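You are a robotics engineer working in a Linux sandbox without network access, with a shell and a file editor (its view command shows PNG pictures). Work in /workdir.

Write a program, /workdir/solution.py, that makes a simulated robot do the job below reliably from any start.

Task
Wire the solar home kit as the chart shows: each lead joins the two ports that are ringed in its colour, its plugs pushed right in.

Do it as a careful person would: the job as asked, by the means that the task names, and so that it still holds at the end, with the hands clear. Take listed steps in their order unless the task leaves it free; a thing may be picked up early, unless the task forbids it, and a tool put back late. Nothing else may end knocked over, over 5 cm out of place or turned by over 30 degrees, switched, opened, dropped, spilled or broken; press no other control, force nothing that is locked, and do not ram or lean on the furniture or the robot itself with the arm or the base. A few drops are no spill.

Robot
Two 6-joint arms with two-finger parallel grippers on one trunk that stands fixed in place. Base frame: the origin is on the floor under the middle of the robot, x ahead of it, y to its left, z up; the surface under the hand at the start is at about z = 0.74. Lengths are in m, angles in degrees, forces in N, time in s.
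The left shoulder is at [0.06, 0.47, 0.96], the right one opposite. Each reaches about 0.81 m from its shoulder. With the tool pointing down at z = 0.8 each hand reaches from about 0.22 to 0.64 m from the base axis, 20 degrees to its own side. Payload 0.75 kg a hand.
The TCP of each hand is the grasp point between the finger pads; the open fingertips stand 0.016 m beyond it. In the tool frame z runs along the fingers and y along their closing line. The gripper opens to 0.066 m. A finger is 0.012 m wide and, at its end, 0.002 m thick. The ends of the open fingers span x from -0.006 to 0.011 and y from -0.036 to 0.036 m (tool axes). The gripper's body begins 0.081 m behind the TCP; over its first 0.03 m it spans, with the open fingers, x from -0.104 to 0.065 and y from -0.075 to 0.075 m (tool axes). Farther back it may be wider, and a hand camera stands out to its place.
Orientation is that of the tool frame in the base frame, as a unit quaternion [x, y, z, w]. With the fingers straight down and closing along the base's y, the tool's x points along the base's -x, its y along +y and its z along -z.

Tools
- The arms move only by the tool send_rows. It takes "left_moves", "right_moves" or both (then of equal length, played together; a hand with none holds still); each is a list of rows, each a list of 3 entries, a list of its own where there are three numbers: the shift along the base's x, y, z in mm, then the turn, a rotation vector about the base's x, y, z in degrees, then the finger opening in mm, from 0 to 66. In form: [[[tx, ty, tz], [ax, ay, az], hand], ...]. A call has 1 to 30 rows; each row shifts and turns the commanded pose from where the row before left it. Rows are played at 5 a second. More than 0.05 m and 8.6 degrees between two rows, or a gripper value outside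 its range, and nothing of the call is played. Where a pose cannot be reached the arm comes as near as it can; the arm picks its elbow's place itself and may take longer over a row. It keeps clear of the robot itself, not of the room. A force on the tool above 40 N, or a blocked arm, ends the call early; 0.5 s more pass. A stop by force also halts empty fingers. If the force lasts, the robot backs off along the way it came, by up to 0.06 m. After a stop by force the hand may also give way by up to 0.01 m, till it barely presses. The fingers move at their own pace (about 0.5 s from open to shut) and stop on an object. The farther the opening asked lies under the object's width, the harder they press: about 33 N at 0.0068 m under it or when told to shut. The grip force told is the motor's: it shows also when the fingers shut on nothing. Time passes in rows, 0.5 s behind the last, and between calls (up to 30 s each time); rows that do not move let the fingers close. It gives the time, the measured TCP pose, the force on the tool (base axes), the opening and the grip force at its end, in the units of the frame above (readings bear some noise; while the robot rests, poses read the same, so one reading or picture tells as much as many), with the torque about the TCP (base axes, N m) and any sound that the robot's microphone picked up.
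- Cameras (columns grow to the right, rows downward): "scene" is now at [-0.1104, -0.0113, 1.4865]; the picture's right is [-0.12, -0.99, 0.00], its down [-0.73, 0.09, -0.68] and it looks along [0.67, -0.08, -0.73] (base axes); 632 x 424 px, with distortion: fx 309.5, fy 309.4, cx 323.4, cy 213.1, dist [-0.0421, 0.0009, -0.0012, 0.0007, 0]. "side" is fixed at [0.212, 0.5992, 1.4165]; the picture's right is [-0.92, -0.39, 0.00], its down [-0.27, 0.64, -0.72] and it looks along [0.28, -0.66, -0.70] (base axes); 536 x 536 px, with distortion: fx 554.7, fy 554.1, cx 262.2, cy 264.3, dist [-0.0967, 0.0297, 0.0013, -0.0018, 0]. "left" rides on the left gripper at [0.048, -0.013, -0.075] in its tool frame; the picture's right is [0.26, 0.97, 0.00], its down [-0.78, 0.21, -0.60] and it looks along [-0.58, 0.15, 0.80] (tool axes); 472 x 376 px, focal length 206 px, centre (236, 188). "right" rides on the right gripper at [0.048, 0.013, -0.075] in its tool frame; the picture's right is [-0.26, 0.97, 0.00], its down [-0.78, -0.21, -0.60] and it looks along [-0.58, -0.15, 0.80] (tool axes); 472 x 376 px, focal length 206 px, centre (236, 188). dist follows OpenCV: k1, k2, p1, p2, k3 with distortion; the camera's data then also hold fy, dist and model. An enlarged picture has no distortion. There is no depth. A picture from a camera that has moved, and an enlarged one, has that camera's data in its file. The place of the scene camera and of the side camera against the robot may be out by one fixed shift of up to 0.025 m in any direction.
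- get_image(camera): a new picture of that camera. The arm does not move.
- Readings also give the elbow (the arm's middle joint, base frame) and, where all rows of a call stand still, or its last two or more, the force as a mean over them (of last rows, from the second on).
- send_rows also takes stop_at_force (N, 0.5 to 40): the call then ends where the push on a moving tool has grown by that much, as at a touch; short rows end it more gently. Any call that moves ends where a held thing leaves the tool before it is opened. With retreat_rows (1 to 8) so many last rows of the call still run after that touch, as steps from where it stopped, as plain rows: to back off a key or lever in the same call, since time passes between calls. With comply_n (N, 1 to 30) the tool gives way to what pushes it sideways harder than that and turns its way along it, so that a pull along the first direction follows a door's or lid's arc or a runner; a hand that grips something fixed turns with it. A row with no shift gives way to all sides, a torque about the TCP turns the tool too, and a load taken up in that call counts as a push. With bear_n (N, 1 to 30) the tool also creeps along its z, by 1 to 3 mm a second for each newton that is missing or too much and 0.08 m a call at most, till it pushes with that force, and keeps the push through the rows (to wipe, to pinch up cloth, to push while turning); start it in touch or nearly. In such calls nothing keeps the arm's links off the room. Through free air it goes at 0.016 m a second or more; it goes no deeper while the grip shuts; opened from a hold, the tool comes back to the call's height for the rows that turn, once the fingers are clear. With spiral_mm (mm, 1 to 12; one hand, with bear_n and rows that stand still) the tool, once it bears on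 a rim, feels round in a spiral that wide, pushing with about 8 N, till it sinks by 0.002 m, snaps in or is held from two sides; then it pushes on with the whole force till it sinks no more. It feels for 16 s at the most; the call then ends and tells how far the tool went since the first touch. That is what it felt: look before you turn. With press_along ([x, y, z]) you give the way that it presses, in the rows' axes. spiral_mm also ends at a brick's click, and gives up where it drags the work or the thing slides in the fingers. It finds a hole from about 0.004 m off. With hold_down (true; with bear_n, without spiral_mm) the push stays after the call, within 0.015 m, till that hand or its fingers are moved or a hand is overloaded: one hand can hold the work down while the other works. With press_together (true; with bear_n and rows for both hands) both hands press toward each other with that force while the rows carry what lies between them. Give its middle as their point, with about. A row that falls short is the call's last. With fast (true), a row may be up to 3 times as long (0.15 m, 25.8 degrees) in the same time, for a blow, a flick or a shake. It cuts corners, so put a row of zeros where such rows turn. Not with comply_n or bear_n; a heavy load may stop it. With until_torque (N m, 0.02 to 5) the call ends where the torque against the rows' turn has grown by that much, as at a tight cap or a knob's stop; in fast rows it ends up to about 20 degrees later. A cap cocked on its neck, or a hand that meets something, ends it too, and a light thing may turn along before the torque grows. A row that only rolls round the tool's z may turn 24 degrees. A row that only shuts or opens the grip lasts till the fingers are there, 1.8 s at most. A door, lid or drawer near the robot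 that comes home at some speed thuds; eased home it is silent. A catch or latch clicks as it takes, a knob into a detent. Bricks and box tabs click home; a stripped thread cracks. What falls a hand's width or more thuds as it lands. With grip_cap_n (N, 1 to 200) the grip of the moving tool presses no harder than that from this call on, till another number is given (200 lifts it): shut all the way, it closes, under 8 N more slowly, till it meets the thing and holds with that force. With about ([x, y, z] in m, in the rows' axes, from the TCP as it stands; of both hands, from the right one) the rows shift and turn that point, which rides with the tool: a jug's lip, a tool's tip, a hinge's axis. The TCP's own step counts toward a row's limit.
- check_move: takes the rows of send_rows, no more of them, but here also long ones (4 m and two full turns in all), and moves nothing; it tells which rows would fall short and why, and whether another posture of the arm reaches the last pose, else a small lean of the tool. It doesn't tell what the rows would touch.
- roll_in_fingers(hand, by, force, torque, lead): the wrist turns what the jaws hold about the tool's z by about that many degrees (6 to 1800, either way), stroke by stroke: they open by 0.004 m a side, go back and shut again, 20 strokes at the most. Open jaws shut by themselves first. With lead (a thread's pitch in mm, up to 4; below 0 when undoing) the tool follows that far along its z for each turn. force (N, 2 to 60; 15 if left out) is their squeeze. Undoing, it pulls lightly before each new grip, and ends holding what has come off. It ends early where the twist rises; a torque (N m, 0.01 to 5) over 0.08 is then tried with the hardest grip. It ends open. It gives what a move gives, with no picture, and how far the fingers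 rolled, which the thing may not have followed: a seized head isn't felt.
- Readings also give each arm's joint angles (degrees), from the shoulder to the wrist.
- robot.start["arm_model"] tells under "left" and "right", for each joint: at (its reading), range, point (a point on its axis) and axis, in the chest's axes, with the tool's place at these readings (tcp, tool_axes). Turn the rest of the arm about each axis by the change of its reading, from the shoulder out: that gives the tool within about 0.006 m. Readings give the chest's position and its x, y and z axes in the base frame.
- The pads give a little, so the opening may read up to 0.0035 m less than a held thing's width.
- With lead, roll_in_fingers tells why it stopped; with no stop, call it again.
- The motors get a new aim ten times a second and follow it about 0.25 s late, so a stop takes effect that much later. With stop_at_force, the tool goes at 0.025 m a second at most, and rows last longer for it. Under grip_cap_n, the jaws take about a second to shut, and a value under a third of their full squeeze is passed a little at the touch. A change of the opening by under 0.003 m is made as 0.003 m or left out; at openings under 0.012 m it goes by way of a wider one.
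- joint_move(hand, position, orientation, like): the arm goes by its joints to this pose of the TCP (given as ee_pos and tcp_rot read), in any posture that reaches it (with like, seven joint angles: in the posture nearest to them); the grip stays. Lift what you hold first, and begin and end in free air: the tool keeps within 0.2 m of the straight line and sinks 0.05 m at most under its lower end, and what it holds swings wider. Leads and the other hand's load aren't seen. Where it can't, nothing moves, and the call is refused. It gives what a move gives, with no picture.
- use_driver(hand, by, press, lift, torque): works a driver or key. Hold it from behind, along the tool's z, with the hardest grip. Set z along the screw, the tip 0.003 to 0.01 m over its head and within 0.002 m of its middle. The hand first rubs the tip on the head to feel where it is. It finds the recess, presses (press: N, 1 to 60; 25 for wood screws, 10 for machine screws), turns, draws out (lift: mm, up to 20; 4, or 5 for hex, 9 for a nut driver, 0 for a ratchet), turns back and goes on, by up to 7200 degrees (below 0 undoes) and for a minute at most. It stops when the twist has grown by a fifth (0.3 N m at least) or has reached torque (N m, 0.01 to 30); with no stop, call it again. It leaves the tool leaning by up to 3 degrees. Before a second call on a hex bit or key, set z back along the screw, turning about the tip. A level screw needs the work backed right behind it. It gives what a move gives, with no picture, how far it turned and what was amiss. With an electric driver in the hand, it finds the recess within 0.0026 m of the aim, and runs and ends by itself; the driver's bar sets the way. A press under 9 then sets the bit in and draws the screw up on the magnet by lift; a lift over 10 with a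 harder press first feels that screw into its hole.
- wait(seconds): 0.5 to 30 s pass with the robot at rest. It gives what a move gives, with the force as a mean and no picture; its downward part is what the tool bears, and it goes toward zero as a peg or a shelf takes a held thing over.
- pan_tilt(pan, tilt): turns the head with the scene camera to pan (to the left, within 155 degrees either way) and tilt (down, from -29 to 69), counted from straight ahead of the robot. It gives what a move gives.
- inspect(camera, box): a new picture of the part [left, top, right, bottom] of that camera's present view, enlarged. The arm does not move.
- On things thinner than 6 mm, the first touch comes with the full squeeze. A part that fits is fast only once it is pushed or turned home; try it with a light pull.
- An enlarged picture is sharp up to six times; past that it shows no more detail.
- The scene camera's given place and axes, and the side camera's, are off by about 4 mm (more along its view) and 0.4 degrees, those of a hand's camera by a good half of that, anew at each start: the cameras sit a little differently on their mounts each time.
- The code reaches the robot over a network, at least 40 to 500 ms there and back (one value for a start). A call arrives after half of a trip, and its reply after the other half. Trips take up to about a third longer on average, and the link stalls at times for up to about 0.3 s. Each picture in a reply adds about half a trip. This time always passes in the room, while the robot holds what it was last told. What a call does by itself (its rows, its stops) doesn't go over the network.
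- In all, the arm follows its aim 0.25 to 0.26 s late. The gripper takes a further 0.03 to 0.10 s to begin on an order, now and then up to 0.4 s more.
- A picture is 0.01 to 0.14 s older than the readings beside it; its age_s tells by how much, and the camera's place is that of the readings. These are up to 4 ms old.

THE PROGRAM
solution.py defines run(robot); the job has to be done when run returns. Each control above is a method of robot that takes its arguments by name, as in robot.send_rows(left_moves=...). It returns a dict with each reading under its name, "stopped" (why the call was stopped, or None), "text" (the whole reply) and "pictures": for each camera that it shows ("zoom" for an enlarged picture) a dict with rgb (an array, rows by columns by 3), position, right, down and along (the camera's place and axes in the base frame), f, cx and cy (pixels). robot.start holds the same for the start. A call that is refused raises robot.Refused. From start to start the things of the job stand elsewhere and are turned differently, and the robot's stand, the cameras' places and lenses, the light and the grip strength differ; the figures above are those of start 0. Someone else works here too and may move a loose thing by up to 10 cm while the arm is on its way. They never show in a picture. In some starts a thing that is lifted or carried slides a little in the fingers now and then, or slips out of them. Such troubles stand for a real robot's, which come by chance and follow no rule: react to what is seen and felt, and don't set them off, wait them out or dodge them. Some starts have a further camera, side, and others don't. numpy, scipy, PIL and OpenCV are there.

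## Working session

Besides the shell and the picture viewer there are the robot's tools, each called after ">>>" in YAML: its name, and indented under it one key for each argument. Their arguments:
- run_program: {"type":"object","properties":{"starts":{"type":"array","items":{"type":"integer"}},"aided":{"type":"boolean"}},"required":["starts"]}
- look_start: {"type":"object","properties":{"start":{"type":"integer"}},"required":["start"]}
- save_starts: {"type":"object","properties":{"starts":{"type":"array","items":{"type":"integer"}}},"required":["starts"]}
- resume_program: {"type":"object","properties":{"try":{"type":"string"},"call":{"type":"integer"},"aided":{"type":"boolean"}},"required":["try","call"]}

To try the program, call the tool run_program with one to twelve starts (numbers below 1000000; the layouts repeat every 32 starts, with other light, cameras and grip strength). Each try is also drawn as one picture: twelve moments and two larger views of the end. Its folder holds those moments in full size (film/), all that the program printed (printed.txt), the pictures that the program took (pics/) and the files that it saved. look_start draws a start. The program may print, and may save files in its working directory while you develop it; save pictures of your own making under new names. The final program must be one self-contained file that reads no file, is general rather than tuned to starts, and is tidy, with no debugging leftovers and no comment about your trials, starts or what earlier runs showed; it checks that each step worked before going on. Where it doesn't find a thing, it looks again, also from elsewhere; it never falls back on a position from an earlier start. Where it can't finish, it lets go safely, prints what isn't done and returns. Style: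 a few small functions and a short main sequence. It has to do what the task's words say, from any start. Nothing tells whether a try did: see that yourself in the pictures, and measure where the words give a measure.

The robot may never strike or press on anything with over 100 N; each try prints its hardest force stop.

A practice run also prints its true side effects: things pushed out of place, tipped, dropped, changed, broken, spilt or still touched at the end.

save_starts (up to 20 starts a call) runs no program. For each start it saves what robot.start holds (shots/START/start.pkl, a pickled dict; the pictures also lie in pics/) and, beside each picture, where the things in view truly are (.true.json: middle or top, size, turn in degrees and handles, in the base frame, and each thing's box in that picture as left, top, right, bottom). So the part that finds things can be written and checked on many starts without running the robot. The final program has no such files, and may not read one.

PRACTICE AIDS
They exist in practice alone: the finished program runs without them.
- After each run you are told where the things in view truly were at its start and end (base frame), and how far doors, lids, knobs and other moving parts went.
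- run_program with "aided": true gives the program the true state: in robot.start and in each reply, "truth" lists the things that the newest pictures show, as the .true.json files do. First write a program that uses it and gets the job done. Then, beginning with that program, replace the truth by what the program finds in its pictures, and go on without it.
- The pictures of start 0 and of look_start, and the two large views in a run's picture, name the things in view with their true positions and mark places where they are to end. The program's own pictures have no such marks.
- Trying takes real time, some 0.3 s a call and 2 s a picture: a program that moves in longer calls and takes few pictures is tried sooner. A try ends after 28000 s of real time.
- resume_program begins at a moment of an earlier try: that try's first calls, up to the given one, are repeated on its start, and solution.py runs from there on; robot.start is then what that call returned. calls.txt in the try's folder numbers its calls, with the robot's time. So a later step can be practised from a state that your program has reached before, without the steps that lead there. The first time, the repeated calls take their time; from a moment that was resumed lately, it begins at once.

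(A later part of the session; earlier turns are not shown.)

```bash
cd /workdir; grep -n "JOB\|TROUBLE\|pinned\|^in\| in \|loose\|NB\|STOP\|spot" runs/045_start543/dev.txt | cut -c1-220 | head -150
```

```text
40:pinned
41:in
42:loose y:362,-105,-96,c0.0 y:402,234,83,c0.0 r:291,294,93,c0.0 r:313,-47,-86,c0.0 b:406,113,85,c0.3 b:382,-228,-93,c0.0 g:344,-191,-88,c0.0 g:334,151,91,c0.0 w:434,-147,-92,c0.0 w:448,194,87,c0.0
44:JOB white right 20 8 port -283 0 c3.0
98:STOP stopped in row 2 (right hand): the arm was blocked; the commanded pose is now the measured one
102:NB unsnapped [ 3.5  0.5  0.7 -0.6  0.5 -0. ]
115:NB lag [ 4.6 -0.3  1.4  1.9  0.3  2. ] [26.2, 0.3, 0.6]
117:TROUBLE carry something holds the right hand back
118:STOP stopped in row 5 (right hand): the force on the tool passed its limit at 40 N (the readings are from after the stop); the commanded pose is now the measured one
119:NB lag [0. 0. 0. 0. 0. 0.] [0.8, 1.3, -0.3]
121:TROUBLE put_down stopped in row 5 (right hand): the force on the tool passed its limit at 40 N (the readings are from after the stop); the commanded pose is now the measured one
126:pinned yellow blue green
127:in w-1:-6.7
128:loose y:402,234,83,c0.0 y:362,-105,-97,c5.9 r:291,294,93,c0.0 r:313,-47,-86,c0.0 b:406,113,84,c0.3 b:382,-228,-94,c6.0 g:344,-191,-88,c2.0 g:334,151,91,c0.0 w:417,51,78,c3.9
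130:JOB white right 20 0 port -283 0 c1.2
144:TROUBLE carry the fingers have not closed on the white plug alone
149:pinned
150:in
151:loose y:402,234,83,c0.0 y:362,-105,-97,c5.4 r:313,-47,-86,c0.0 r:291,294,93,c0.0 b:406,113,84,c0.3 b:382,-228,-94,c2.6 g:344,-191,-87,c7.0 g:334,151,91,c0.0 w:391,-272,-52,c0.0 w:418,52,82,c2.7
153:JOB white right 30 0 port -283 0 c1.2
214:NB unsnapped [-1.4  0.1  1.4  0.9 -0.4 -0. ]
255:NB unsnapped [-1.9  0.9  1.3 -0.2 -0.5  0.4]
296:NB unsnapped [-1.2  0.3  0.9  0.4 -0.4 -0.3]
337:NB unsnapped [ 0.1 -0.4 -0.  -2.8  2.5 -0.8]
338:TROUBLE carry the white plug does not go in
345:pinned
346:in
347:loose y:365,-106,-96,c0.0 y:402,234,83,c0.0 r:313,-47,-86,c0.8 r:291,294,93,c0.0 b:384,-216,-112,c1.6 b:406,116,84,c0.7 g:334,151,91,c0.0 g:343,-191,-90,c2.9 w:362,-239,-46,c0.0 w:418,53,64,c3.5
349:JOB blue left 20 -8 port 0 -8 c6.7
411:pinned white yellow
412:in b1:1.1
413:loose y:365,-106,-94,c0.0 y:402,234,83,c0.0 r:313,-47,-86,c0.0 r:291,294,93,c0.0 b:386,-223,-118,c3.8 g:334,151,91,c0.0 g:343,-191,-90,c2.7 w:361,-241,-47,c0.0 w:420,54,64,c0.0
415:  spot [-105. -165.] -108
416:JOB blue right 0 0 spot -135 0 c14.1
439:pinned white yellow
440:in b1:0.9
441:loose y:365,-106,-94,c0.0 y:402,234,83,c0.0 r:313,-47,-86,c0.0 r:291,294,93,c0.0 b:381,-155,-141,c0.0 g:334,151,91,c0.0 g:343,-191,-90,c2.6 w:361,-241,-47,c0.0 w:419,54,64,c0.0
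443:  spot [-195.  -90.] 167
444:JOB blue right 10 24 spot -135 0 c11.8
465:pinned white yellow green
466:in b1:0.9
467:loose y:365,-106,-94,c3.4 y:402,234,83,c0.0 r:313,-47,-86,c0.0 r:291,294,93,c0.0 b:291,-80,147,c0.0 g:334,151,91,c0.0 g:343,-191,-90,c2.6 w:361,-241,-47,c0.0 w:419,54,64,c0.0
469:JOB blue right 20 0 port -135 0 c1.1
523:pinned white
524:in b1:0.9 b-1:0.9
525:loose y:365,-106,-94,c0.0 y:402,234,83,c0.0 r:313,-47,-86,c0.0 r:291,294,93,c0.0 g:334,151,91,c0.0 g:343,-191,-90,c1.9 w:361,-242,-45,c0.0 w:422,53,72,c0.0
527:JOB green right 20 0 port -213 0 c3.0
581:pinned white yellow
582:in b1:0.9 b-1:0.9 g-1:0.8
583:loose y:402,234,83,c0.0 y:365,-106,-93,c4.9 r:313,-47,-86,c0.0 r:291,294,93,c0.0 g:339,106,93,c0.0 w:362,-241,-49,c0.0 w:423,54,74,c0.0
585:JOB green right 40 0 port -33 0 c3.3
638:NB unsnapped [ 3.1 -4.1 -1.8 -1.4  0.9 -0.5]
672:pinned white yellow
673:in b1:0.9 b-1:0.9 g1:1.0 g-1:0.8
674:loose y:365,-106,-94,c0.0 y:402,234,83,c0.0 r:313,-47,-86,c0.0 r:291,294,93,c0.0 w:362,-242,-49,c0.0 w:423,54,74,c0.0
676:  spot [-180.  345.] 96
677:JOB white left -15 0 pull c4.2
698:pinned white yellow
699:in b1:1.1 b-1:0.9 g1:-0.2 g-1:0.4
700:loose y:372,-56,-53,c3.0 y:404,238,87,c0.0 r:291,294,93,c0.0 r:313,-47,-86,c0.0 w:302,346,115,c0.0 w:406,20,-88,c4.7
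702:JOB green right 30 8 port -33 0 c3.5
764:pinned yellow
765:in b1:1.0 b-1:0.9 g1:1.1 g-1:0.2
766:loose y:372,-56,-52,c4.0 y:404,238,87,c0.0 r:291,294,93,c0.0 r:313,-47,-86,c0.0 w:358,6,-87,c0.1 w:306,343,106,c0.0
768:  spot [-105.  465.] 90
769:JOB yellow left 20 0 pull c0.4
792:pinned white
793:in b1:1.2 b-1:0.9 g1:1.1 g-1:0.3
794:loose y:373,476,92,c0.0 y:375,139,-89,c0.0 r:291,294,93,c0.0 r:313,-47,-86,c0.0 w:306,343,112,c0.0 w:387,29,-112,c3.3
796:JOB yellow left 20 0 port 66 0 c1.1
850:pinned white
851:in y-1:0.6 b1:1.0 b-1:0.9 g1:1.0 g-1:0.3
852:loose y:364,366,88,c0.0 r:291,294,93,c0.0 r:313,-47,-86,c0.0 w:318,334,138,c0.0 w:385,31,-102,c2.9
854:JOB yellow left 20 -16 port 274 0 c6.4
912:pinned white
913:in y1:0.6 y-1:0.6 b1:1.0 b-1:0.9 g1:1.1 g-1:0.3
914:loose r:313,-47,-86,c0.0 r:290,294,93,c7.1 w:383,25,-90,c1.1 w:302,333,86,c0.2
916:  spot [-195.  465.] 102
917:JOB white left 20 0 pull c0.6
940:pinned white
941:in y1:0.6 y-1:0.6 b1:1.0 b-1:0.9 g1:1.0 g-1:0.3
942:loose r:289,286,90,c0.5 r:314,-54,-86,c0.0 w:351,141,-78,c3.1 w:283,474,102,c0.0
944:  spot [-195.   15.] -89
945:JOB white left 20 0 pull c23.5
966:pinned
967:in y1:0.6 y-1:0.6 b1:1.0 b-1:0.9 g1:1.0 g-1:0.3
968:loose r:314,-54,-86,c0.0 r:289,286,90,c5.3 w:291,26,-87,c1.6 w:298,368,89,c0.0
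970:  spot [-195.  -45.] -91
971:JOB white left 20 0 spot -283 0 c9.0
992:pinned
993:in y1:0.6 y-1:0.6 b1:1.0 b-1:0.9 g1:1.0 g-1:0.3
994:loose r:287,283,88,c9.7 r:314,-56,-87,c1.8 w:293,-30,-91,c1.1 w:303,310,82,c4.3
996:JOB red left 20 0 port 33 0 c5.7
1062:pinned white
1063:in y1:0.6 y-1:0.5 r-1:0.8 b1:1.0 b-1:0.9 g1:1.0 g-1:0.3
1064:loose r:287,284,88,c9.1 w:293,-27,-86,c0.0 w:303,310,80,c4.2
1066:JOB red left 20 0 port 154 0 c10.2
1120:pinned white
1121:in y1:0.6 y-1:0.6 r1:0.5 r-1:0.7 b1:1.0 b-1:0.9 g1:1.0 g-1:0.3
1122:loose w:302,310,92,c0.0 w:298,-24,-108,c0.0
1124:  spot [-195.  465.] 92
1125:JOB white left 20 0 pull c0.4
1148:pinned white
1149:in y1:0.6 y-1:0.6 r1:0.5 r-1:0.7 b1:1.0 b-1:0.9 g1:1.0 g-1:0.3
1150:loose w:284,468,102,c0.0 w:330,134,-108,c4.1
1152:  spot [-195.   75.] -89
1153:JOB white left 20 0 pull c24.5
1176:pinned white
1177:in y1:0.6 y-1:0.5 r1:0.8 r-1:0.6 b1:1.0 b-1:0.9 g1:1.0 g-1:0.3
1178:loose w:305,402,108,c0.0 w:294,80,-114,c0.0
1180:  spot [-195.  435.] 91
1181:JOB white left 20 0 pull c0.4
1202:pinned white
1203:in y1:0.6 y-1:0.5 r1:0.8 r-1:0.7 b1:1.0 b-1:0.9 g1:1.0 g-1:0.3
1204:loose w:326,113,-103,c2.5 w:282,444,93,c0.0
1206:  spot [-195.   45.] -89
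1207:JOB white left 20 0 pull c22.9
1228:pinned white
1229:in y1:0.6 y-1:0.6 r1:0.8 r-1:0.6 b1:1.0 b-1:0.9 g1:1.0 g-1:0.3
1230:loose w:305,375,111,c0.0 w:293,51,-108,c0.0
1232:  spot [-195.  405.] 91
1233:JOB white left 20 0 pull c0.4
1254:pinned white
1255:in y1:0.6 y-1:0.5 r1:0.7 r-1:0.6 b1:1.0 b-1:0.9 g1:1.0 g-1:0.3
1256:loose w:285,415,90,c0.0 w:317,85,-104,c0.0
1259:loose w:285,415,90,c0.0 w:317,85,-104,c0.0
1261:loose w:285,415,90,c0.0 w:317,85,-104,c0.0
1264:loose w:285,415,90,c0.0 w:317,85,-104,c0.0
1266:loose w:285,415,90,c0.0 w:317,85,-104,c0.0
```

```bash
cd /workdir && sed -n 44,345p runs/045_start543/dev.txt | grep -v "nudge\|slant" | cut -c1-200; cat sc.py
```

```text
JOB white right 20 8 port -283 0 c3.0
    lag r [-0.3 -1.4  1.1  0.9 -1.5  0.2]
    lag r [-0.3 -1.6  1.4  1.  -2.1  0. ]
022_plug rev=0.86 seen=1.00 at=[ 2.5 -1.5  0.9 -0.3  0.4  0.1] z=746.92
    lag r [-0.2 -1.6  1.   0.9 -1.9 -0.1]
023_plug rev=0.87 seen=1.00 at=[ 0.1 -0.3 -0.7 -0.1  0.1  0.1] z=746.26
    lag r [-0.3 -1.1  0.7  0.9 -1.6 -0.2]
024_plug rev=0.86 seen=1.00 at=[-0.2  0.3  0.5 -0.3  0.2 -0.1] z=746.74
    lag r [-0.5 -0.6 -0.   0.9 -1.1 -0.6]
  down [ 0.2 -2.  -0.8 -0.2  0.2  0.1] [0.7, 1.1, 1.9]
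  down [ 0.4  0.   0.4 -0.1  0.   0.2] [-5.7, -5.4, 2.1]
  felt 0.0163 4.3 [-5.1, -6.9, 1.3] 0.0
  shut 0.0153 31.1
    lag r [-0.4 -0.9  0.1  1.1 -1.1 -0.5]
    lag r [-0.4 -1.6  1.3  1.  -1.9 -0. ]
025_held seen=0.92 at=[ 0.3 -0.1 -0.8 -4.   0.5  0. ]
    lag r [-0.6  0.4 -0.4  1.2 -0.7 -1.2]
026_held seen=0.89 at=[ 0.2 -0.  -0.1 -0.2 -0.  -0.4]
    lag r [-0.5  0.1 -0.9  1.2  0.  -1.4]
027_held seen=0.86 at=[-0.1  0.   0.1 -0.3  0.2 -0.1]
028_port seen=0.75 at=[ 0.6 -2.   0.1  0.   0.   0. ]
  gap 24 [-25.2  -0.3  -4.4  -0.4   0.5  -0. ]
    lag r [-0.3  0.1 -0.5  1.1 -0.2 -1.3]
029_held seen=0.85 at=[ 0.  -0.   0.  -0.1  0.2  0. ]
030_port seen=0.55 at=[ 0.1  0.6  0.2 -0.   0.  -0. ]
  gap 14 [-12.5   0.7   1.4   0.1   0.1  -0.2]
031_held seen=0.87 at=[ 0.  -0.  -0.   0.5 -0.   0. ]
032_port seen=0.57 at=[ 0.1 -0.2 -0.7  0.   0.  -0. ]
  gap 8 [-9.2  0.8  1.1  1.1 -0.   0. ]
033_held seen=0.92 at=[-0.   0.  -0.   0.  -0.3  0. ]
034_port seen=0.54 at=[ 1.2 -0.4 -0.7 -0.  -0.  -0. ]
  gap 4.5 [-5.2  0.8  1.1  1.7 -0.4  0.1]
035_held seen=0.92 at=[ 0.1 -0.  -0.1  0.1 -0.1 -0. ]
036_port seen=0.49 at=[ 1.1 -0.1  0.4 -0.  -0.  -0. ]
  gap 2.5 [-3.7  0.1  0.   2.3 -0.6  0. ]
  push 0 [-1.1  1.9 -0.3  2.8 -0.6  0.3] [-3.4, 2.4, 6.9] False
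  push 3 [-0.7 -0.4  0.3 -1.4  0.4  0.9] [-2.7, 2.4, 1.3] False
  push 6 [-0.3  0.2 -0.1 -0.8  0.3 -0. ] [-3.0, 7.8, 3.6] False
  push 9 [ 1.4  0.1 -0.5 -0.6 -0.1  0.2] [-5.0, 9.7, 6.2] False
  push 12 [ 2.9  0.8 -0.3 -0.2 -0.3  0.3] [-5.7, 12.5, 6.8] False
  push 15 [ 3.2  0.6 -0.5 -0.4 -0.3  0.7] [-7.5, 13.8, 3.6] False
  push 18 [ 3.7  1.6  0.3  0.2 -0.   0.4] [-8.9, 16.5, 3.4] False
STOP stopped in row 2 (right hand): the arm was blocked; the commanded pose is now the measured one
  push 21 [ 3.8  0.9  0.4  0.3 -0.1  0.2] [-2.8, -2.8, 1.8] False
    relaxed [-4.3, -2.3, 9.1] [-0.3  0.1 -0.3  0.6 -0.5 -0.6] None
037_held seen=0.91 at=[-0.6  0.2  0.7 -0.8  0.5 -0.3]
NB unsnapped [ 3.5  0.5  0.7 -0.6  0.5 -0. ]
    lag r [ 2.  -0.   0.1  1.   0.5  1. ]
038_held seen=0.93 at=[-0.5  0.1  0.5 -1.1  1.2 -0.1]
039_port seen=0.36 at=[-0.3 -0.7 -0.4 -0.  -0.  -0. ]
  gap 13 [ 3.   0.5  1.1 -0.6  1.1 -0.1]
040_held seen=0.95 at=[-0.1  0.   0.2 -0.3 -0.   0.6]
041_port seen=0.38 at=[0.2 0.1 0.2 0.  0.  0. ]
  gap 8 [ 2.2  0.4  1.6 -0.5  0.8  0.2]
042_held seen=0.95 at=[ 0.1 -0.  -0.1  0.  -0.2  0.5]
043_port seen=0.39 at=[ 1.  -0.8 -0.6 -0.  -0.   0. ]
  gap 4.5 [ 1.5  0.4  2.  -0.4  0.3  0.4]
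NB lag [ 4.6 -0.3  1.4  1.9  0.3  2. ] [26.2, 0.3, 0.6]
    relaxed [22.6, -1.6, -4.6] [ 4.1 -0.1  0.8  1.9  0.8  1.7] None
TROUBLE carry something holds the right hand back
STOP stopped in row 5 (right hand): the force on the tool passed its limit at 40 N (the readings are from after the stop); the commanded pose is now the measured one
NB lag [0. 0. 0. 0. 0. 0.] [0.8, 1.3, -0.3]
    relaxed [20.2, -3.0, -2.4] [ 4.  -0.1  0.7  1.9  0.7  1.3] None
TROUBLE put_down stopped in row 5 (right hand): the force on the tool passed its limit at 40 N (the readings are from after the stop); the commanded pose is now the measured one
    lag r [-0.1 -1.  -0.1 -0.2  0.3 -0.2]
    lag r [-0.1 -1.1 -0.3  0.1  0.2 -0.5]
    lag r [-0.1 -0.6 -0.5  0.1  0.1 -0.1]
    lag r [-0.3  0.3 -0.4  0.2 -0.2 -0.4]
pinned yellow blue green
in w-1:-6.7
loose y:402,234,83,c0.0 y:362,-105,-97,c5.9 r:291,294,93,c0.0 r:313,-47,-86,c0.0 b:406,113,84,c0.3 b:382,-228,-94,c6.0 g:344,-191,-88,c2.0 g:334,151,91,c0.0 w:417,51,78,c3.9
044_scene
JOB white right 20 0 port -283 0 c1.2
    lag r [-0.1 -1.  -0.5 -0.3 -0.1 -0.1]
    lag r [-0.1 -0.7 -0.5 -0.1 -0.3  0.2]
045_plug rev=0.82 seen=0.97 at=[ 1.8 -1.5 -0.9  2.8 -3.6  0.2] z=771.17
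    lag r [ 0.  -0.8 -0.6 -0.2  0.  -0.2]
046_plug rev=0.82 seen=0.94 at=[-0.1 -0.3 -0.3  2.6 -3.9  0.2] z=770.85
    lag r [-0.1 -0.8 -0.7 -0.1  0.2 -0.2]
047_plug rev=0.80 seen=0.93 at=[ 0.1  0.4 -0.2  2.8 -4.6  0.3] z=770.67
    lag r [ 0.1 -1.  -0.5 -0.4 -0.2  0.3]
  down [-1.1 -1.5  1.3  0.5  0.1 -0.1] [-4.4, -2.0, 2.1]
  down [ 0.7  1.5  0.1  0.2  0.  -0.1] [-4.2, -4.8, 0.9]
  felt 0.0 14.3 [-0.7, -0.9, 1.2] 0.1
  shut 0.0 14.4
TROUBLE carry the fingers have not closed on the white plug alone
    lag r [-0.1 -0.7 -0.5 -0.2 -0.1 -0.3]
    lag r [-0.  -0.5 -0.6 -0.3 -0.1  0.1]
    lag r [-0.3 -0.3 -0.8  0.1 -0.1 -0.7]
    lag r [-0.2  0.6 -0.8  0.3  0.1 -0.3]
pinned
in
loose y:402,234,83,c0.0 y:362,-105,-97,c5.4 r:313,-47,-86,c0.0 r:291,294,93,c0.0 b:406,113,84,c0.3 b:382,-228,-94,c2.6 g:344,-191,-87,c7.0 g:334,151,91,c0.0 w:391,-272,-52,c0.0 w:418,52,82,c2.7
048_scene
JOB white right 30 0 port -283 0 c1.2
    lag r [-0.  -1.1 -0.4 -0.3  0.   0.3]
    lag r [-0.1 -1.  -0.2 -0.4 -0.2  0.3]
049_plug rev=0.87 seen=0.96 at=[ 0.7 -1.2  1.2  0.9 -0.2  0.5] z=747.24
    lag r [-0.2 -1.  -0.3 -0.2 -0.2  0. ]
050_plug rev=0.87 seen=0.96 at=[-0.3 -0.1 -0.1  0.7  0.1  0.1] z=747.10
    lag r [-0.2 -0.9 -0.4 -0.1 -0.3 -0.1]
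051_plug rev=0.87 seen=0.95 at=[ 0.3  0.2  0.4  0.8  0.  -0.1] z=747.53
    lag r [-0.1 -1.1 -0.3 -0.3 -0.   0.1]
  down [ 0.4  0.7  1.  -0.   0.3  0. ] [-2.5, -2.0, 2.7]
  felt 0.0155 6.6 [-3.5, -3.2, 2.7] 0.0
  shut 0.0148 33.3
    lag r [-0.1 -1.  -0.4 -0.1  0.1 -0.3]
    lag r [-0.2 -0.7 -0.3 -0.1  0.1 -0. ]
052_held seen=0.88 at=[-0.6 -0.1 -0.7 -1.1  0.4 -0.2]
    lag r [-0.3 -1.1 -0.1 -0.1 -0.3 -0.4]
053_held seen=0.89 at=[ 0.1 -0.  -0.   0.1  0.3 -0. ]
    lag r [-0.2 -1.2 -0.4 -0.2 -0.2 -0.3]
054_held seen=0.93 at=[-0.2  0.1  0.2 -1.6  1.9 -0.3]
055_port seen=0.68 at=[ 0.5 -1.6  0.4 -0.  -0.  -0. ]
  gap 24 [-24.6  -0.9  -2.6  -2.    2.   -0.2]
    lag r [-0.2 -0.8 -0.3 -0.4 -0.2  0.1]
056_held seen=0.94 at=[ 0.3 -0.1 -0.2  2.1 -2.2  0.2]
057_port seen=0.47 at=[ 0.3  0.1 -0.3 -0.   0.  -0. ]
  gap 14 [-14.2   1.3   3.4   2.4  -2.1   0.3]
    lag r [ 0.1 -0.9 -0.6 -0.1  0.2 -0.1]
058_held seen=0.90 at=[-0.5  0.1  0.1 -1.1  1.9 -0.4]
059_port seen=0.54 at=[ 1.7 -0.7  0.2 -0.  -0.  -0. ]
  gap 8 [-8.9 -0.8 -2.5 -1.1  1.9 -0.5]
060_held seen=0.93 at=[ 0.4 -0.1 -0.1  1.2 -1.9  0.4]
061_port seen=0.45 at=[ 0.5  0.2 -0.9 -0.  -0.  -0. ]
  gap 4.5 [-6.1 -0.2  0.9 -0.6  0.1 -0.1]
062_held seen=0.86 at=[-0.5  0.1  0.3 -2.3  2.1 -0.4]
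063_port seen=0.39 at=[ 0.6 -0.4 -0.2 -0.  -0.  -0. ]
  gap 2.5 [-3.4  1.2  0.5 -2.2  2.1 -0.5]
    lag r [-0.2 -0.7 -0.4 -0.4  0.1  0. ]
064_held seen=0.84 at=[-0.4  0.1  0.2 -0.7 -0.  -0.1]
065_port seen=0.40 at=[ 0.7  0.4 -0.1  0.  -0.  -0. ]
  gap 2 [-3.7  0.3  1.3 -0.5  0.1 -0.1]
066_held seen=0.84 at=[-0.1  0.   0.1 -0.6  0.1 -0. ]
067_port seen=0.39 at=[ 0.3 -0.2  0.1 -0.  -0.  -0. ]
  gap 2 [-3.3  1.2  1.  -0.6  0.1  0.3]
068_held seen=0.84 at=[-0.1  0.   0.1 -0.   0.   0. ]
069_port seen=0.36 at=[ 0.1  0.2 -0.2 -0.  -0.  -0. ]
  gap 2 [-3.4  1.2  0.9 -0.5  0.1  0.5]
  push 0 [-3.6  1.7  0.4 -0.2  0.   1. ] [-3.5, 3.7, 6.4] False
  push 3 [-3.1  1.8  0.8  0.4 -0.1  0.3] [-4.7, 7.2, 5.0] False
  push 6 [-1.5  0.3  0.9  0.3 -0.1 -0.1] [-5.7, 7.0, 3.1] False
  push 9 [-1.5  0.4  0.9  0.2 -0.1 -0. ] [-8.7, 10.3, 5.6] False
  push 12 [-1.4  1.2  1.3  0.2 -0.1  0.1] [-12.3, 10.9, 5.0] False
    relaxed [-4.6, 0.3, 2.2] [-0.6 -0.6 -0.5 -0.2 -0.  -0.2] None
070_held seen=0.84 at=[-0.  -0.  -0.   0.6 -0.2 -0.1]
NB unsnapped [-1.4  0.1  1.4  0.9 -0.4 -0. ]
    lag r [-0.2 -1.1 -0.4  0.   0.2 -0.1]
071_held seen=0.86 at=[ 0.2 -0.  -0.1  0.3  0.1 -0.1]
072_port seen=0.46 at=[-1.4 -0.3  0.1  0.   0.  -0. ]
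  gap 13 [-8.9 -2.5 -4.  -0.2  0.1 -0.2]
073_held seen=0.89 at=[-0.   0.   0.  -0.1 -0.  -0.1]
074_port seen=0.42 at=[ 0.2  0.2  0.2  0.   0.  -0. ]
  gap 8 [-7.6 -0.5 -0.3 -1.4  0.2 -0.2]
075_held seen=0.83 at=[-0.   0.   0.  -0.5  0.1  0. ]
076_port seen=0.41 at=[-0.1 -0.2 -0.3 -0.   0.  -0. ]
  gap 4.5 [-3.9 -0.7  0.2 -1.7  0.2 -0.4]
077_held seen=0.84 at=[-0.   0.   0.  -0.2 -0.   0.1]
078_port seen=0.36 at=[ 0.6  0.  -0.3 -0.  -0.  -0. ]
  gap 2.5 [-3.6  0.6  0.7 -1.6  0.1 -0.2]
079_held seen=0.84 at=[ 0. -0. -0.  0. -0. -0.]
080_port seen=0.39 at=[ 1.2  0.4  0.2 -0.  -0.  -0. ]
  gap 2 [-4.5  0.7  0.9 -1.3 -0.1 -0. ]
081_held seen=0.85 at=[-0.1  0.   0.1 -0.2  0.1 -0. ]
082_port seen=0.41 at=[-0.8 -0.   0.3 -0.   0.  -0. ]
  gap 2 [-3.8  1.   0.6 -1.3 -0.   0.3]
083_held seen=0.86 at=[-0.1  0.   0.1 -0.  -0.  -0. ]
084_port seen=0.40 at=[-0.2 -0.5 -0.5 -0.  -0.  -0. ]
  gap 2 [-3.4  1.   0.3 -1.2  0.   0.4]
  push 0 [-3.3  2.3  0.4 -1.   0.1  0.9] [-4.9, 5.4, 8.0] False
  push 3 [-3.2  2.2  0.1  0.9 -0.2 -0.2] [-5.9, 9.1, 8.0] False
  push 6 [-2.8  2.2  0.7  0.4 -0.2  0.8] [-5.6, 8.7, 5.1] False
  push 9 [-1.2  1.2  0.8  0.5 -0.2  0.3] [-7.7, 11.7, 4.4] False
  push 12 [-1.1  1.3  0.9  0.1 -0.   0.6] [-10.8, 11.0, 5.4] False
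    relaxed [-3.7, 0.2, 0.6] [-0.9 -1.  -0.5 -0.2 -0.1 -0.1] None
085_held seen=0.85 at=[-0.2  0.   0.2 -0.4 -0.6 -0.2]
NB unsnapped [-1.9  0.9  1.3 -0.2 -0.5  0.4]
    lag r [ 0.2 -0.8 -0.1 -0.5  0.1  0.1]
086_held seen=0.83 at=[ 0.  -0.  -0.   0.2  0.2 -0.1]
087_port seen=0.40 at=[ 0.2  0.1  0.3  0.   0.  -0. ]
  gap 13 [-6.3 -0.5  1.9  0.8  0.5 -1.2]
088_held seen=0.93 at=[ 0.7 -0.1 -0.4  3.1 -2.7  0.4]
089_port seen=0.42 at=[-0.5 -0.1 -0.  -0.   0.  -0. ]
  gap 8 [-8.7 -0.8  0.4  5.1 -2.5 -1. ]
    lag r [-0.  -1.1 -0.3 -0.1  0.   0.1]
090_held seen=0.86 at=[-0.2  0.  -0.  -0.7  2.1 -0.4]
091_port seen=0.49 at=[-0.1  0.4  0.5 -0.   0.  -0. ]
  gap 4.5 [-4.3 -0.8 -3.5 -1.1  2.  -0. ]
092_held seen=0.82 at=[-0.2  0.1  0.3 -2.1  0.3  0. ]
093_port seen=0.39 at=[ 0.3 -0.6 -1.1 -0.  -0.  -0. ]
  gap 2.5 [-3.4  1.3  1.3 -4.3  2.4 -0. ]
    lag r [-0.1 -0.9 -0.  -0.8  0.   0.7]
094_held seen=0.84 at=[-0.2  0.   0.1 -0.3  0.3 -0. ]
095_port seen=0.35 at=[ 0.6 -0.  -0.1 -0.  -0.  -0. ]
  gap 2 [-3.6  1.   1.1 -0.1  0.8 -0.1]
096_held seen=0.84 at=[-0.1  0.   0.1 -0.3  0.1 -0. ]
097_port seen=0.39 at=[-0.3  0.3  0.4  0.   0.  -0. ]
  gap 2 [-3.1  0.6  1.  -0.1  0.7  0.3]
098_held seen=0.87 at=[-0.1  0.   0.1 -0.1  0.1  0. ]
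099_port seen=0.39 at=[-0.3 -0.1 -0.   0.   0.  -0. ]
  gap 2 [-2.6  0.5  0.8 -0.1  0.6  0.5]
  push 0 [-2.4  2.   1.1  0.5  0.5  0.8] [-4.4, 3.8, 7.8] False
  push 3 [-1.4  1.6  1.6  0.4 -0.2  0.5] [-5.9, 3.0, 4.6] False
  push 6 [-1.1  1.2  1.4  0.1 -0.   0.3] [-9.7, 4.6, 6.8] False
  push 9 [-1.5  1.6  1.1  0.2 -0.1  0.2] [-11.9, 7.4, 6.8] False
  push 12 [-1.3  1.2  1.2  0.1 -0.1  0.1] [-10.6, 10.6, 6.3] False
    relaxed [-2.2, 1.6, 3.6] [-0.5 -0.6 -0.2 -0.3 -0.1 -0.4] None
100_held seen=0.84 at=[ 0.  -0.  -0.   0.  -0.3 -0. ]
NB unsnapped [-1.2  0.3  0.9  0.4 -0.4 -0.3]
    lag r [-0.1 -0.6 -0.4 -0.1 -0.1 -0.1]
101_held seen=0.86 at=[ 0.1 -0.  -0.1  0.7  0.1 -0.1]
102_port seen=0.38 at=[ 0.1  0.3  0.6 -0.   0.  -0. ]
  gap 13 [-9.6 -3.  -1.1  0.7 -0.1 -0.5]
103_held seen=0.93 at=[ 0.8 -0.1 -0.4  3.1 -2.8  0.5]
104_port seen=0.42 at=[-0.4 -0.2 -0.3 -0.   0.  -0. ]
  gap 8 [-7.7 -0.9  0.9  3.9 -2.9  0.1]
    lag r [ 0.1 -0.9 -0.5 -0.4  0.4  0.4]
105_held seen=0.81 at=[-0.2 -0.  -0.1 -0.1  2.2 -0.5]
106_port seen=0.50 at=[ 0.4  0.2  0.2 -0.  -0.  -0. ]
  gap 4.5 [-4.4 -0.7 -4.6 -0.3  2.7 -0.3]
107_held seen=0.92 at=[ 0.5 -0.  -0.1  0.8 -2.6  0.5]
108_port seen=0.39 at=[ 0.6 -0.4 -0.6 -0.  -0.   0. ]
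  gap 2.5 [-3.2  0.7  1.3 -0.8  0.1  0.2]
109_held seen=0.93 at=[ 0.1 -0.  -0.  -0.1 -0.   0.1]
110_port seen=0.39 at=[-0.8  0.3  0.5  0.   0.  -0. ]
  gap 2 [-2.1  1.4  1.3 -0.5  0.   0.2]
111_held seen=0.93 at=[ 0.   0.  -0.   0.1 -0.1  0.1]
112_port seen=0.39 at=[-0.7 -0.1  0.   0.   0.  -0. ]
  gap 2 [-1.6  1.3  1.1 -0.1 -0.1  0.7]
113_held seen=0.93 at=[ 0.  -0.  -0.  -0.  -0.1 -0. ]
114_port seen=0.41 at=[0.2 0.1 0.3 0.  0.  0. ]
  gap 2 [-1.1  1.2  0.9  0.1 -0.3  0.6]
  push 0 [-1.7  1.1  0.7  0.2 -0.2  1. ] [2.1, 5.2, 3.2] False
  push 3 [-0.7  0.3  1.3  0.3 -0.1  0.1] [-3.8, 2.3, 1.5] False
  push 6 [-0.4  0.2  1.3  0.1  0.1 -0.2] [-6.1, 3.4, -2.4] False
  push 9 [ 0.3  0.1  0.6  0.1  0.1 -0.1] [-5.1, 8.3, -1.1] False
  push 12 [0.6 1.  1.1 0.1 0.  0. ] [-7.4, 11.0, -0.7] False
    relaxed [-3.1, -1.5, 4.5] [-0.2 -0.1 -0.4  0.2  0.1 -0.3] None
115_held seen=0.80 at=[-0.7  0.2  0.4 -3.   2.6 -0.4]
NB unsnapped [ 0.1 -0.4 -0.  -2.8  2.5 -0.8]
TROUBLE carry the white plug does not go in
    lag r [ 0.2 -0.4 -0.6 -0.1  0.4 -0. ]
    lag r [ 0.1  0.1 -0.6 -0.4 -1.1 -0.2]
    lag r [ 0.  -1.  -0.5 -0.2  0.1 -0.2]
    lag r [ 0.  -0.9 -0.2 -0.1  0.  -0.1]
    lag r [ 0.1 -0.7 -0.6 -0.2  0.4 -0.2]
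    lag r [-0.7  0.3 -0.5  0.2 -0.1 -0.8]
pinned
import sys,glob,cv2
from mont import mont
run=sys.argv[1]; fs=sorted(glob.glob('runs/%s/n/*scene.jpg'%run)); idx=eval(sys.argv[2]) if len(sys.argv)>2 else range(len(fs))
sc=float(sys.argv[3]) if len(sys.argv)>3 else .5; cols=int(sys.argv[4]) if len(sys.argv)>4 else 3
import pickle,numpy as np
from core import *
d=pickle.load(open(fs[0][:-3]+'pkl','rb')); d['rgb']=cv2.imdecode(d['rgb'],1); v=View(d,d['pose'])
b=min(find_rings(v,'blue'),key=lambda p:-p[1,3]); x,y=v.project(b[:3,3]).astype(int); ims=[]
for i in idx:
    im=cv2.imread(fs[i])[max(0,y-70):y+390,max(0,x-560):x+560].copy(); cv2.putText(im,'%d %s'%(i,fs[i].split('/')[-1][:3]),(5,30),0,1,(255,0,255),2); ims.append(im)
mont(ims,cols,'v/a.png',sc)
```

```bash
cd /workdir && sed -n 170,300p runs/045_start543/dev.txt | grep  "nudge\|gap\|push\|lag" | cut -c1-220; cat > t47.py <<'E'
import sys,glob,re,collections
import numpy as np
st=collections.defaultdict(list)
for pat in sys.argv[1:]:
  for f in sorted(glob.glob(pat+'/dev.txt')):
    job=None;cur=None
    for l in open(f):
        if l.startswith('JOB'):
            w=l.split(); job=(w[1],w[2],w[6] if len(w)>6 else '') if w[5]=='port' else None
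            if job: cur=dict(f=f.split('/')[1],n=0,ok=False,tr='',tilt=w[3]); st[(job[0],round(int(job[2])/15)*15,job[1])].append(cur)
        elif job and l.startswith('  push 0'): cur['n']+=1
        elif job and l.startswith('  push') and l.strip().endswith('True'): cur['ok']=True
        elif job and l.startswith('TROUBLE'): cur['tr']+=l[8:60].strip()+';'
for k in sorted(st):
    v=st[k]; print(k,len(v),'first',sum(c['ok'] and c['n']==1 for c in v),'later',sum(c['ok'] and c['n']>1 for c in v),'nopush',sum(c['n']==0 for c in v),'failpush',sum(c['n']>0 and not c['ok'] for c in v))
for k in sorted(st):
    for c in st[k]:
        if k[0]=='white' and (c['n']!=1 or not c['ok']): print(k,c)
E
python3 t47.py 'runs/039*' 'runs/04[01245]*'
```

```text
    lag r [-0.2 -1.2 -0.4 -0.2 -0.2 -0.3]
  gap 24 [-24.6  -0.9  -2.6  -2.    2.   -0.2]
    lag r [-0.2 -0.8 -0.3 -0.4 -0.2  0.1]
  gap 14 [-14.2   1.3   3.4   2.4  -2.1   0.3]
    lag r [ 0.1 -0.9 -0.6 -0.1  0.2 -0.1]
  gap 8 [-8.9 -0.8 -2.5 -1.1  1.9 -0.5]
    nudge want [ 4.  -2.   2.5] cmd [ 5.3 -0.7  6.7] miss [-1.2  0.8 -0.6] dq [-0.6  0.  -0.8  0.8  0.7 -1.8] [-0.4  0.1 -0.8  0.8  0.8 -1.6]
  gap 4.5 [-6.1 -0.2  0.9 -0.6  0.1 -0.1]
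    nudge want [ 2.9 -2.  -0.9] cmd [ 0.1 -5.  -5. ] miss [0.7 0.6 0.9] dq [-0.5  0.   0.3 -0.7 -0.8  0.6] [-0.5  0.   0.1 -0.7 -0.7  0.5]
  gap 2.5 [-3.4  1.2  0.5 -2.2  2.1 -0.5]
    lag r [-0.2 -0.7 -0.4 -0.4  0.1  0. ]
  gap 2 [-3.7  0.3  1.3 -0.5  0.1 -0.1]
    nudge want [ 1.2 -1.3 -1.3] cmd [ 1.1 -3.7 -4.2] miss [-0.1  1.4  1.1] dq [-0.3  0.   0.5 -0.9 -0.8  0.7] [-0.1 -0.1  0.4 -0.9 -0.7  0.6]
  gap 2 [-3.3  1.2  1.  -0.6  0.1  0.3]
    nudge want [ 0.3 -1.8 -1. ] cmd [ 0.2 -1.9 -1.3] miss [-0.   1.9  0.6] dq [-0.2  0.   0.3 -0.4 -0.3  0.3] [ 0.   0.   0.2 -0.5 -0.3  0.4]
  gap 2 [-3.4  1.2  0.9 -0.5  0.1  0.5]
    nudge want [ 3.9 -4.6 -0.9] cmd [ 3.3 -5.2 -2.7] miss [-3.8  5.   0.4] dq [-0.9  0.   0.3 -0.8 -0.8  0.2] [ 0.  -0.1  0.4 -0.7 -0.6  0.4]
  push 0 [-3.6  1.7  0.4 -0.2  0.   1. ] [-3.5, 3.7, 6.4] False
  push 3 [-3.1  1.8  0.8  0.4 -0.1  0.3] [-4.7, 7.2, 5.0] False
  push 6 [-1.5  0.3  0.9  0.3 -0.1 -0.1] [-5.7, 7.0, 3.1] False
  push 9 [-1.5  0.4  0.9  0.2 -0.1 -0. ] [-8.7, 10.3, 5.6] False
  push 12 [-1.4  1.2  1.3  0.2 -0.1  0.1] [-12.3, 10.9, 5.0] False
    lag r [-0.2 -1.1 -0.4  0.   0.2 -0.1]
  gap 13 [-8.9 -2.5 -4.  -0.2  0.1 -0.2]
    nudge want [2.2 1.4 4. ] cmd [ 6.   3.1 13. ] miss [ 0.5 -0.7 -0. ] dq [-0.1  0.  -1.5  2.2  1.5 -3.3] [-0.2  0.  -1.4  2.   1.5 -3. ]
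  gap 8 [-7.6 -0.5 -0.3 -1.4  0.2 -0.2]
    nudge want [ 2.8 -1.5  0.3] cmd [ 2.2 -1.9 -3.8] miss [-0.1 -1.  -0.1] dq [-0.4  0.  -0.  -0.3 -0.3  0.1] [-0.5  0.   0.  -0.3 -0.2  0. ]
  gap 4.5 [-3.9 -0.7  0.2 -1.7  0.2 -0.4]
    nudge want [ 1.5 -0.3 -0.2] cmd [-1.  -3.  -0.9] miss [-0.   0.8  0.4] dq [-0.2  0.   0.1 -0.5 -0.4  0.4] [-0.1  0.   0.  -0.4 -0.3  0.3]
  gap 2.5 [-3.6  0.6  0.7 -1.6  0.1 -0.2]
    nudge want [ 0.9 -1.5 -0.7] cmd [ 0.5 -1.9 -2.1] miss [-0.3  1.7  1.1] dq [-0.2  0.   0.3 -0.4 -0.4  0.3] [ 0.  -0.1  0.2 -0.5 -0.3  0.4]
  gap 2 [-4.5  0.7  0.9 -1.3 -0.1 -0. ]
    nudge want [ 1.6 -2.1 -0.9] cmd [ 1.  -2.7 -2.7] miss [-1.4  2.3  0.8] dq [-0.4  0.   0.3 -0.6 -0.5  0.4] [ 0.  -0.1  0.3 -0.5 -0.4  0.3]
  gap 2 [-3.8  1.   0.6 -1.3 -0.   0.3]
    nudge want [ 0.8 -1.9 -0.6] cmd [ 0.8 -1.9 -0.6] miss [-0.8  1.3 -0.2] dq [-0.3  0.   0.2 -0.3 -0.2  0. ] [-0.1  0.   0.2 -0.2 -0.3  0.1]
  gap 2 [-3.4  1.   0.3 -1.2  0.   0.4]
    nudge want [ 4.  -4.4 -0.3] cmd [ 4.  -4.4 -0.3] miss [-3.2  5.4  0.4] dq [-0.9  0.   0.1 -0.4 -0.5 -0.2] [-0.1 -0.1  0.1 -0.2 -0.5 -0.2]
  push 0 [-3.3  2.3  0.4 -1.   0.1  0.9] [-4.9, 5.4, 8.0] False
  push 3 [-3.2  2.2  0.1  0.9 -0.2 -0.2] [-5.9, 9.1, 8.0] False
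  push 6 [-2.8  2.2  0.7  0.4 -0.2  0.8] [-5.6, 8.7, 5.1] False
  push 9 [-1.2  1.2  0.8  0.5 -0.2  0.3] [-7.7, 11.7, 4.4] False
  push 12 [-1.1  1.3  0.9  0.1 -0.   0.6] [-10.8, 11.0, 5.4] False
    lag r [ 0.2 -0.8 -0.1 -0.5  0.1  0.1]
  gap 13 [-6.3 -0.5  1.9  0.8  0.5 -1.2]
    nudge want [-1.1  1.4 -1.9] cmd [ -3.8  -1.1 -12.5] miss [-1.9  0.4 -0.3] dq [ 0.3  0.   0.8 -1.7 -1.1  2.9] [ 0.6  0.   1.  -1.9 -0.9  3.2]
  gap 8 [-8.7 -0.8  0.4  5.1 -2.5 -1. ]
    lag r [-0.  -1.1 -0.3 -0.1  0.   0.1]
  gap 4.5 [-4.3 -0.8 -3.5 -1.1  2.  -0. ]
    nudge want [ 1.9 -0.5  3.5] cmd [ 4.6  2.2 11.8] miss [0.2 0.7 0.1] dq [-0.2  0.  -1.2  1.7  1.5 -2.5] [-0.1  0.1 -1.3  1.5  1.7 -2.3]
  gap 2.5 [-3.4  1.3  1.3 -4.3  2.4 -0. ]
    lag r [-0.1 -0.9 -0.  -0.8  0.   0.7]
  gap 2 [-3.6  1.   1.1 -0.1  0.8 -0.1]
    nudge want [ 0.7 -1.7 -1.1] cmd [ 1.3 -3.4 -1.7] miss [-0.5  1.5  1.4] dq [-0.3  0.   0.4 -0.6 -0.5  0.2] [ 0.  -0.2  0.5 -0.9 -0.5  0.7]
  gap 2 [-3.1  0.6  1.  -0.1  0.7  0.3]
    nudge want [ 0.5 -1.1 -1. ] cmd [-0.1 -1.9 -2.8] miss [-0.4  0.8  0.7] dq [-0.2  0.   0.3 -0.6 -0.5  0.6] [ 0.   0.   0.2 -0.5 -0.2  0.4]
  gap 2 [-2.6  0.5  0.8 -0.1  0.6  0.5]
    nudge want [ 3.7 -3.5 -0.8] cmd [ 2.7 -4.6 -3.9] miss [-2.6  4.5  1.1] dq [-0.8  0.   0.3 -1.  -0.8  0.5] [ 0.  -0.1  0.3 -1.  -0.6  0.9]
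  push 0 [-2.4  2.   1.1  0.5  0.5  0.8] [-4.4, 3.8, 7.8] False
  push 3 [-1.4  1.6  1.6  0.4 -0.2  0.5] [-5.9, 3.0, 4.6] False
  push 6 [-1.1  1.2  1.4  0.1 -0.   0.3] [-9.7, 4.6, 6.8] False
  push 9 [-1.5  1.6  1.1  0.2 -0.1  0.2] [-11.9, 7.4, 6.8] False
  push 12 [-1.3  1.2  1.2  0.1 -0.1  0.1] [-10.6, 10.6, 6.3] False
    lag r [-0.1 -0.6 -0.4 -0.1 -0.1 -0.1]
  gap 13 [-9.6 -3.  -1.1  0.7 -0.1 -0.5]
('blue', -135, 'left') 11 first 7 later 1 nopush 2 failpush 1
('blue', -135, 'right') 66 first 57 later 1 nopush 4 failpush 4
('blue', 0, 'left') 38 first 36 later 0 nopush 2 failpush 0
('blue', 0, 'right') 53 first 36 later 3 nopush 12 failpush 2
('green', -210, 'right') 70 first 63 later 1 nopush 2 failpush 4
('green', -30, 'left') 10 first 10 later 0 nopush 0 failpush 0
('green', -30, 'right') 64 first 53 later 5 nopush 3 failpush 3
('red', 30, 'left') 47 first 38 later 4 nopush 4 failpush 1
('red', 30, 'right') 23 first 19 later 1 nopush 2 failpush 1
('red', 150, 'left') 69 first 60 later 2 nopush 7 failpush 0
('red', 150, 'right') 2 first 2 later 0 nopush 0 failpush 0
('white', -285, 'right') 82 first 54 later 12 nopush 8 failpush 8
('white', -60, 'left') 9 first 8 later 0 nopush 0 failpush 1
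('white', -60, 'right') 67 first 41 later 16 nopush 7 failpush 3
('yellow', 60, 'left') 64 first 58 later 3 nopush 2 failpush 1
('yellow', 60, 'right') 8 first 7 later 0 nopush 1 failpush 0
('yellow', 270, 'left') 64 first 57 later 7 nopush 0 failpush 0
('white', -285, 'right') {'f': '039_start135', 'n': 3, 'ok': True, 'tr': '', 'tilt': '20'}
('white', -285, 'right') {'f': '039_start136', 'n': 4, 'ok': True, 'tr': '', 'tilt': '20'}
('white', -285, 'right') {'f': '039_start140', 'n': 2, 'ok': False, 'tr': '', 'tilt': '20'}
('white', -285, 'right') {'f': '039_start140', 'n': 3, 'ok': True, 'tr': '', 'tilt': '20'}
('white', -285, 'right') {'f': '040_start163', 'n': 1, 'ok': False, 'tr': '', 'tilt': '20'}
('white', -285, 'right') {'f': '040_start163', 'n': 2, 'ok': True, 'tr': '', 'tilt': '20'}
('white', -285, 'right') {'f': '040_start183', 'n': 2, 'ok': True, 'tr': '', 'tilt': '20'}
('white', -285, 'right') {'f': '041_start182', 'n': 2, 'ok': True, 'tr': '', 'tilt': '10'}
('white', -285, 'right') {'f': '042_start169', 'n': 2, 'ok': True, 'tr': '', 'tilt': '20'}
('white', -285, 'right') {'f': '042_start195', 'n': 1, 'ok': False, 'tr': 'carry the white plug does not line up with its port;', 'tilt': '20'}
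('white', -285, 'right') {'f': '042_start205', 'n': 0, 'ok': False, 'tr': 'carry the fingers have not closed on the white plug;', 'tilt': '20'}
('white', -285, 'right') {'f': '042_start205', 'n': 0, 'ok': False, 'tr': 'carry the fingers have not closed on the white plug;', 'tilt': '20'}
('white', -285, 'right') {'f': '042_start205', 'n': 0, 'ok': False, 'tr': 'carry the fingers have not closed on the white plug;', 'tilt': '10'}
('white', -285, 'right') {'f': '042_start205', 'n': 1, 'ok': False, 'tr': 'carry the white plug is not seen in the fingers;', 'tilt': '20'}
('white', -285, 'right') {'f': '042_start211', 'n': 3, 'ok': True, 'tr': '', 'tilt': '30'}
('white', -285, 'right') {'f': '042_start238', 'n': 0, 'ok': False, 'tr': 'carry the white plug does not line up with its port;', 'tilt': '30'}
('white', -285, 'right') {'f': '042_start344', 'n': 2, 'ok': True, 'tr': '', 'tilt': '20'}
('white', -285, 'right') {'f': '044_start525', 'n': 2, 'ok': True, 'tr': '', 'tilt': '10'}
('white', -285, 'right') {'f': '044_start526', 'n': 0, 'ok': False, 'tr': 'carry the white plug does not line up with its port;', 'tilt': '30'}
('white', -285, 'right') {'f': '044_start527', 'n': 0, 'ok': False, 'tr': '', 'tilt': '10'}
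('white', -285, 'right') {'f': '045_start534', 'n': 2, 'ok': False, 'tr': '', 'tilt': '10'}
('white', -285, 'right') {'f': '045_start538', 'n': 2, 'ok': True, 'tr': '', 'tilt': '20'}
('white', -285, 'right') {'f': '045_start539', 'n': 0, 'ok': False, 'tr': 'carry stopped in row 4 (right hand): the held thing;', 'tilt': '20'}
('white', -285, 'right') {'f': '045_start541', 'n': 2, 'ok': True, 'tr': '', 'tilt': '20'}
('white', -285, 'right') {'f': '045_start542', 'n': 1, 'ok': False, 'tr': 'carry the white plug does not line up with its port;', 'tilt': '10'}
('white', -285, 'right') {'f': '045_start543', 'n': 1, 'ok': False, 'tr': 'carry something holds the right hand back;put_down stopped in row 5 (right hand): the force on;', 'tilt': '20'}
('white', -285, 'right') {'f': '045_start543', 'n': 0, 'ok': False, 'tr': 'carry the fingers have not closed on the white plug;', 'tilt': '20'}
('white', -285, 'right') {'f': '045_start543', 'n': 4, 'ok': False, 'tr': 'carry the white plug does not go in;', 'tilt': '30'}
('white', -60, 'left') {'f': '044_start527', 'n': 2, 'ok': False, 'tr': 'carry the white plug does not line up with its port;', 'tilt': '20'}
('white', -60, 'right') {'f': '040_start163', 'n': 2, 'ok': True, 'tr': '', 'tilt': '20'}
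('white', -60, 'right') {'f': '040_start185', 'n': 4, 'ok': True, 'tr': '', 'tilt': '30'}
('white', -60, 'right') {'f': '040_start187', 'n': 4, 'ok': True, 'tr': '', 'tilt': '20'}
('white', -60, 'right') {'f': '040_start188', 'n': 3, 'ok': True, 'tr': '', 'tilt': '30'}
('white', -60, 'right') {'f': '041_start216', 'n': 2, 'ok': True, 'tr': '', 'tilt': '20'}
('white', -60, 'right') {'f': '041_start220', 'n': 2, 'ok': True, 'tr': '', 'tilt': '30'}
('white', -60, 'right') {'f': '042_start176', 'n': 0, 'ok': False, 'tr': 'carry something keeps the fingers off the plug;', 'tilt': '30'}
('white', -60, 'right') {'f': '042_start189', 'n': 2, 'ok': True, 'tr': '', 'tilt': '30'}
('white', -60, 'right') {'f': '042_start252', 'n': 2, 'ok': True, 'tr': '', 'tilt': '30'}
('white', -60, 'right') {'f': '042_start344', 'n': 0, 'ok': False, 'tr': 'carry the white plug does not lie as it seemed to;', 'tilt': '20'}
('white', -60, 'right') {'f': '042_start408', 'n': 0, 'ok': False, 'tr': 'carry stopped in row 4 (right hand): the held thing;', 'tilt': '20'}
('white', -60, 'right') {'f': '042_start408', 'n': 2, 'ok': True, 'tr': '', 'tilt': '20'}
('white', -60, 'right') {'f': '042_start440', 'n': 1, 'ok': False, 'tr': '', 'tilt': '20'}
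('white', -60, 'right') {'f': '042_start440', 'n': 0, 'ok': False, 'tr': 'carry the white plug is not seen in the fingers;', 'tilt': '20'}
('white', -60, 'right') {'f': '042_start440', 'n': 0, 'ok': False, 'tr': 'carry the white plug does not lie as it seemed to;', 'tilt': '30'}
('white', -60, 'right') {'f': '042_start440', 'n': 2, 'ok': True, 'tr': '', 'tilt': '40'}
('white', -60, 'right') {'f': '042_start440', 'n': 0, 'ok': False, 'tr': 'carry the white plug does not line up with its port;', 'tilt': '40'}
('white', -60, 'right') {'f': '042_start440', 'n': 2, 'ok': True, 'tr': '', 'tilt': '20'}
('white', -60, 'right') {'f': '044_start527', 'n': 2, 'ok': True, 'tr': '', 'tilt': '30'}
('white', -60, 'right') {'f': '044_start528', 'n': 2, 'ok': True, 'tr': '', 'tilt': '30'}
('white', -60, 'right') {'f': '044_start532', 'n': 2, 'ok': True, 'tr': '', 'tilt': '20'}
('white', -60, 'right') {'f': '045_start536', 'n': 1, 'ok': False, 'tr': '', 'tilt': '20'}
('white', -60, 'right') {'f': '045_start536', 'n': 0, 'ok': False, 'tr': 'carry stopped in row 5 (right hand): the force on th;put_down stopped in row 6 (right hand): the force on;', 'tilt': '20'}
('white', -60, 'right') {'f': '045_start537', 'n': 3, 'ok': True, 'tr': '', 'tilt': '30'}
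('white', -60, 'right') {'f': '045_start540', 'n': 4, 'ok': False, 'tr': 'carry the white plug does not go in;', 'tilt': '30'}
('white', -60, 'right') {'f': '045_start541', 'n': 2, 'ok': True, 'tr': '', 'tilt': '30'}
```

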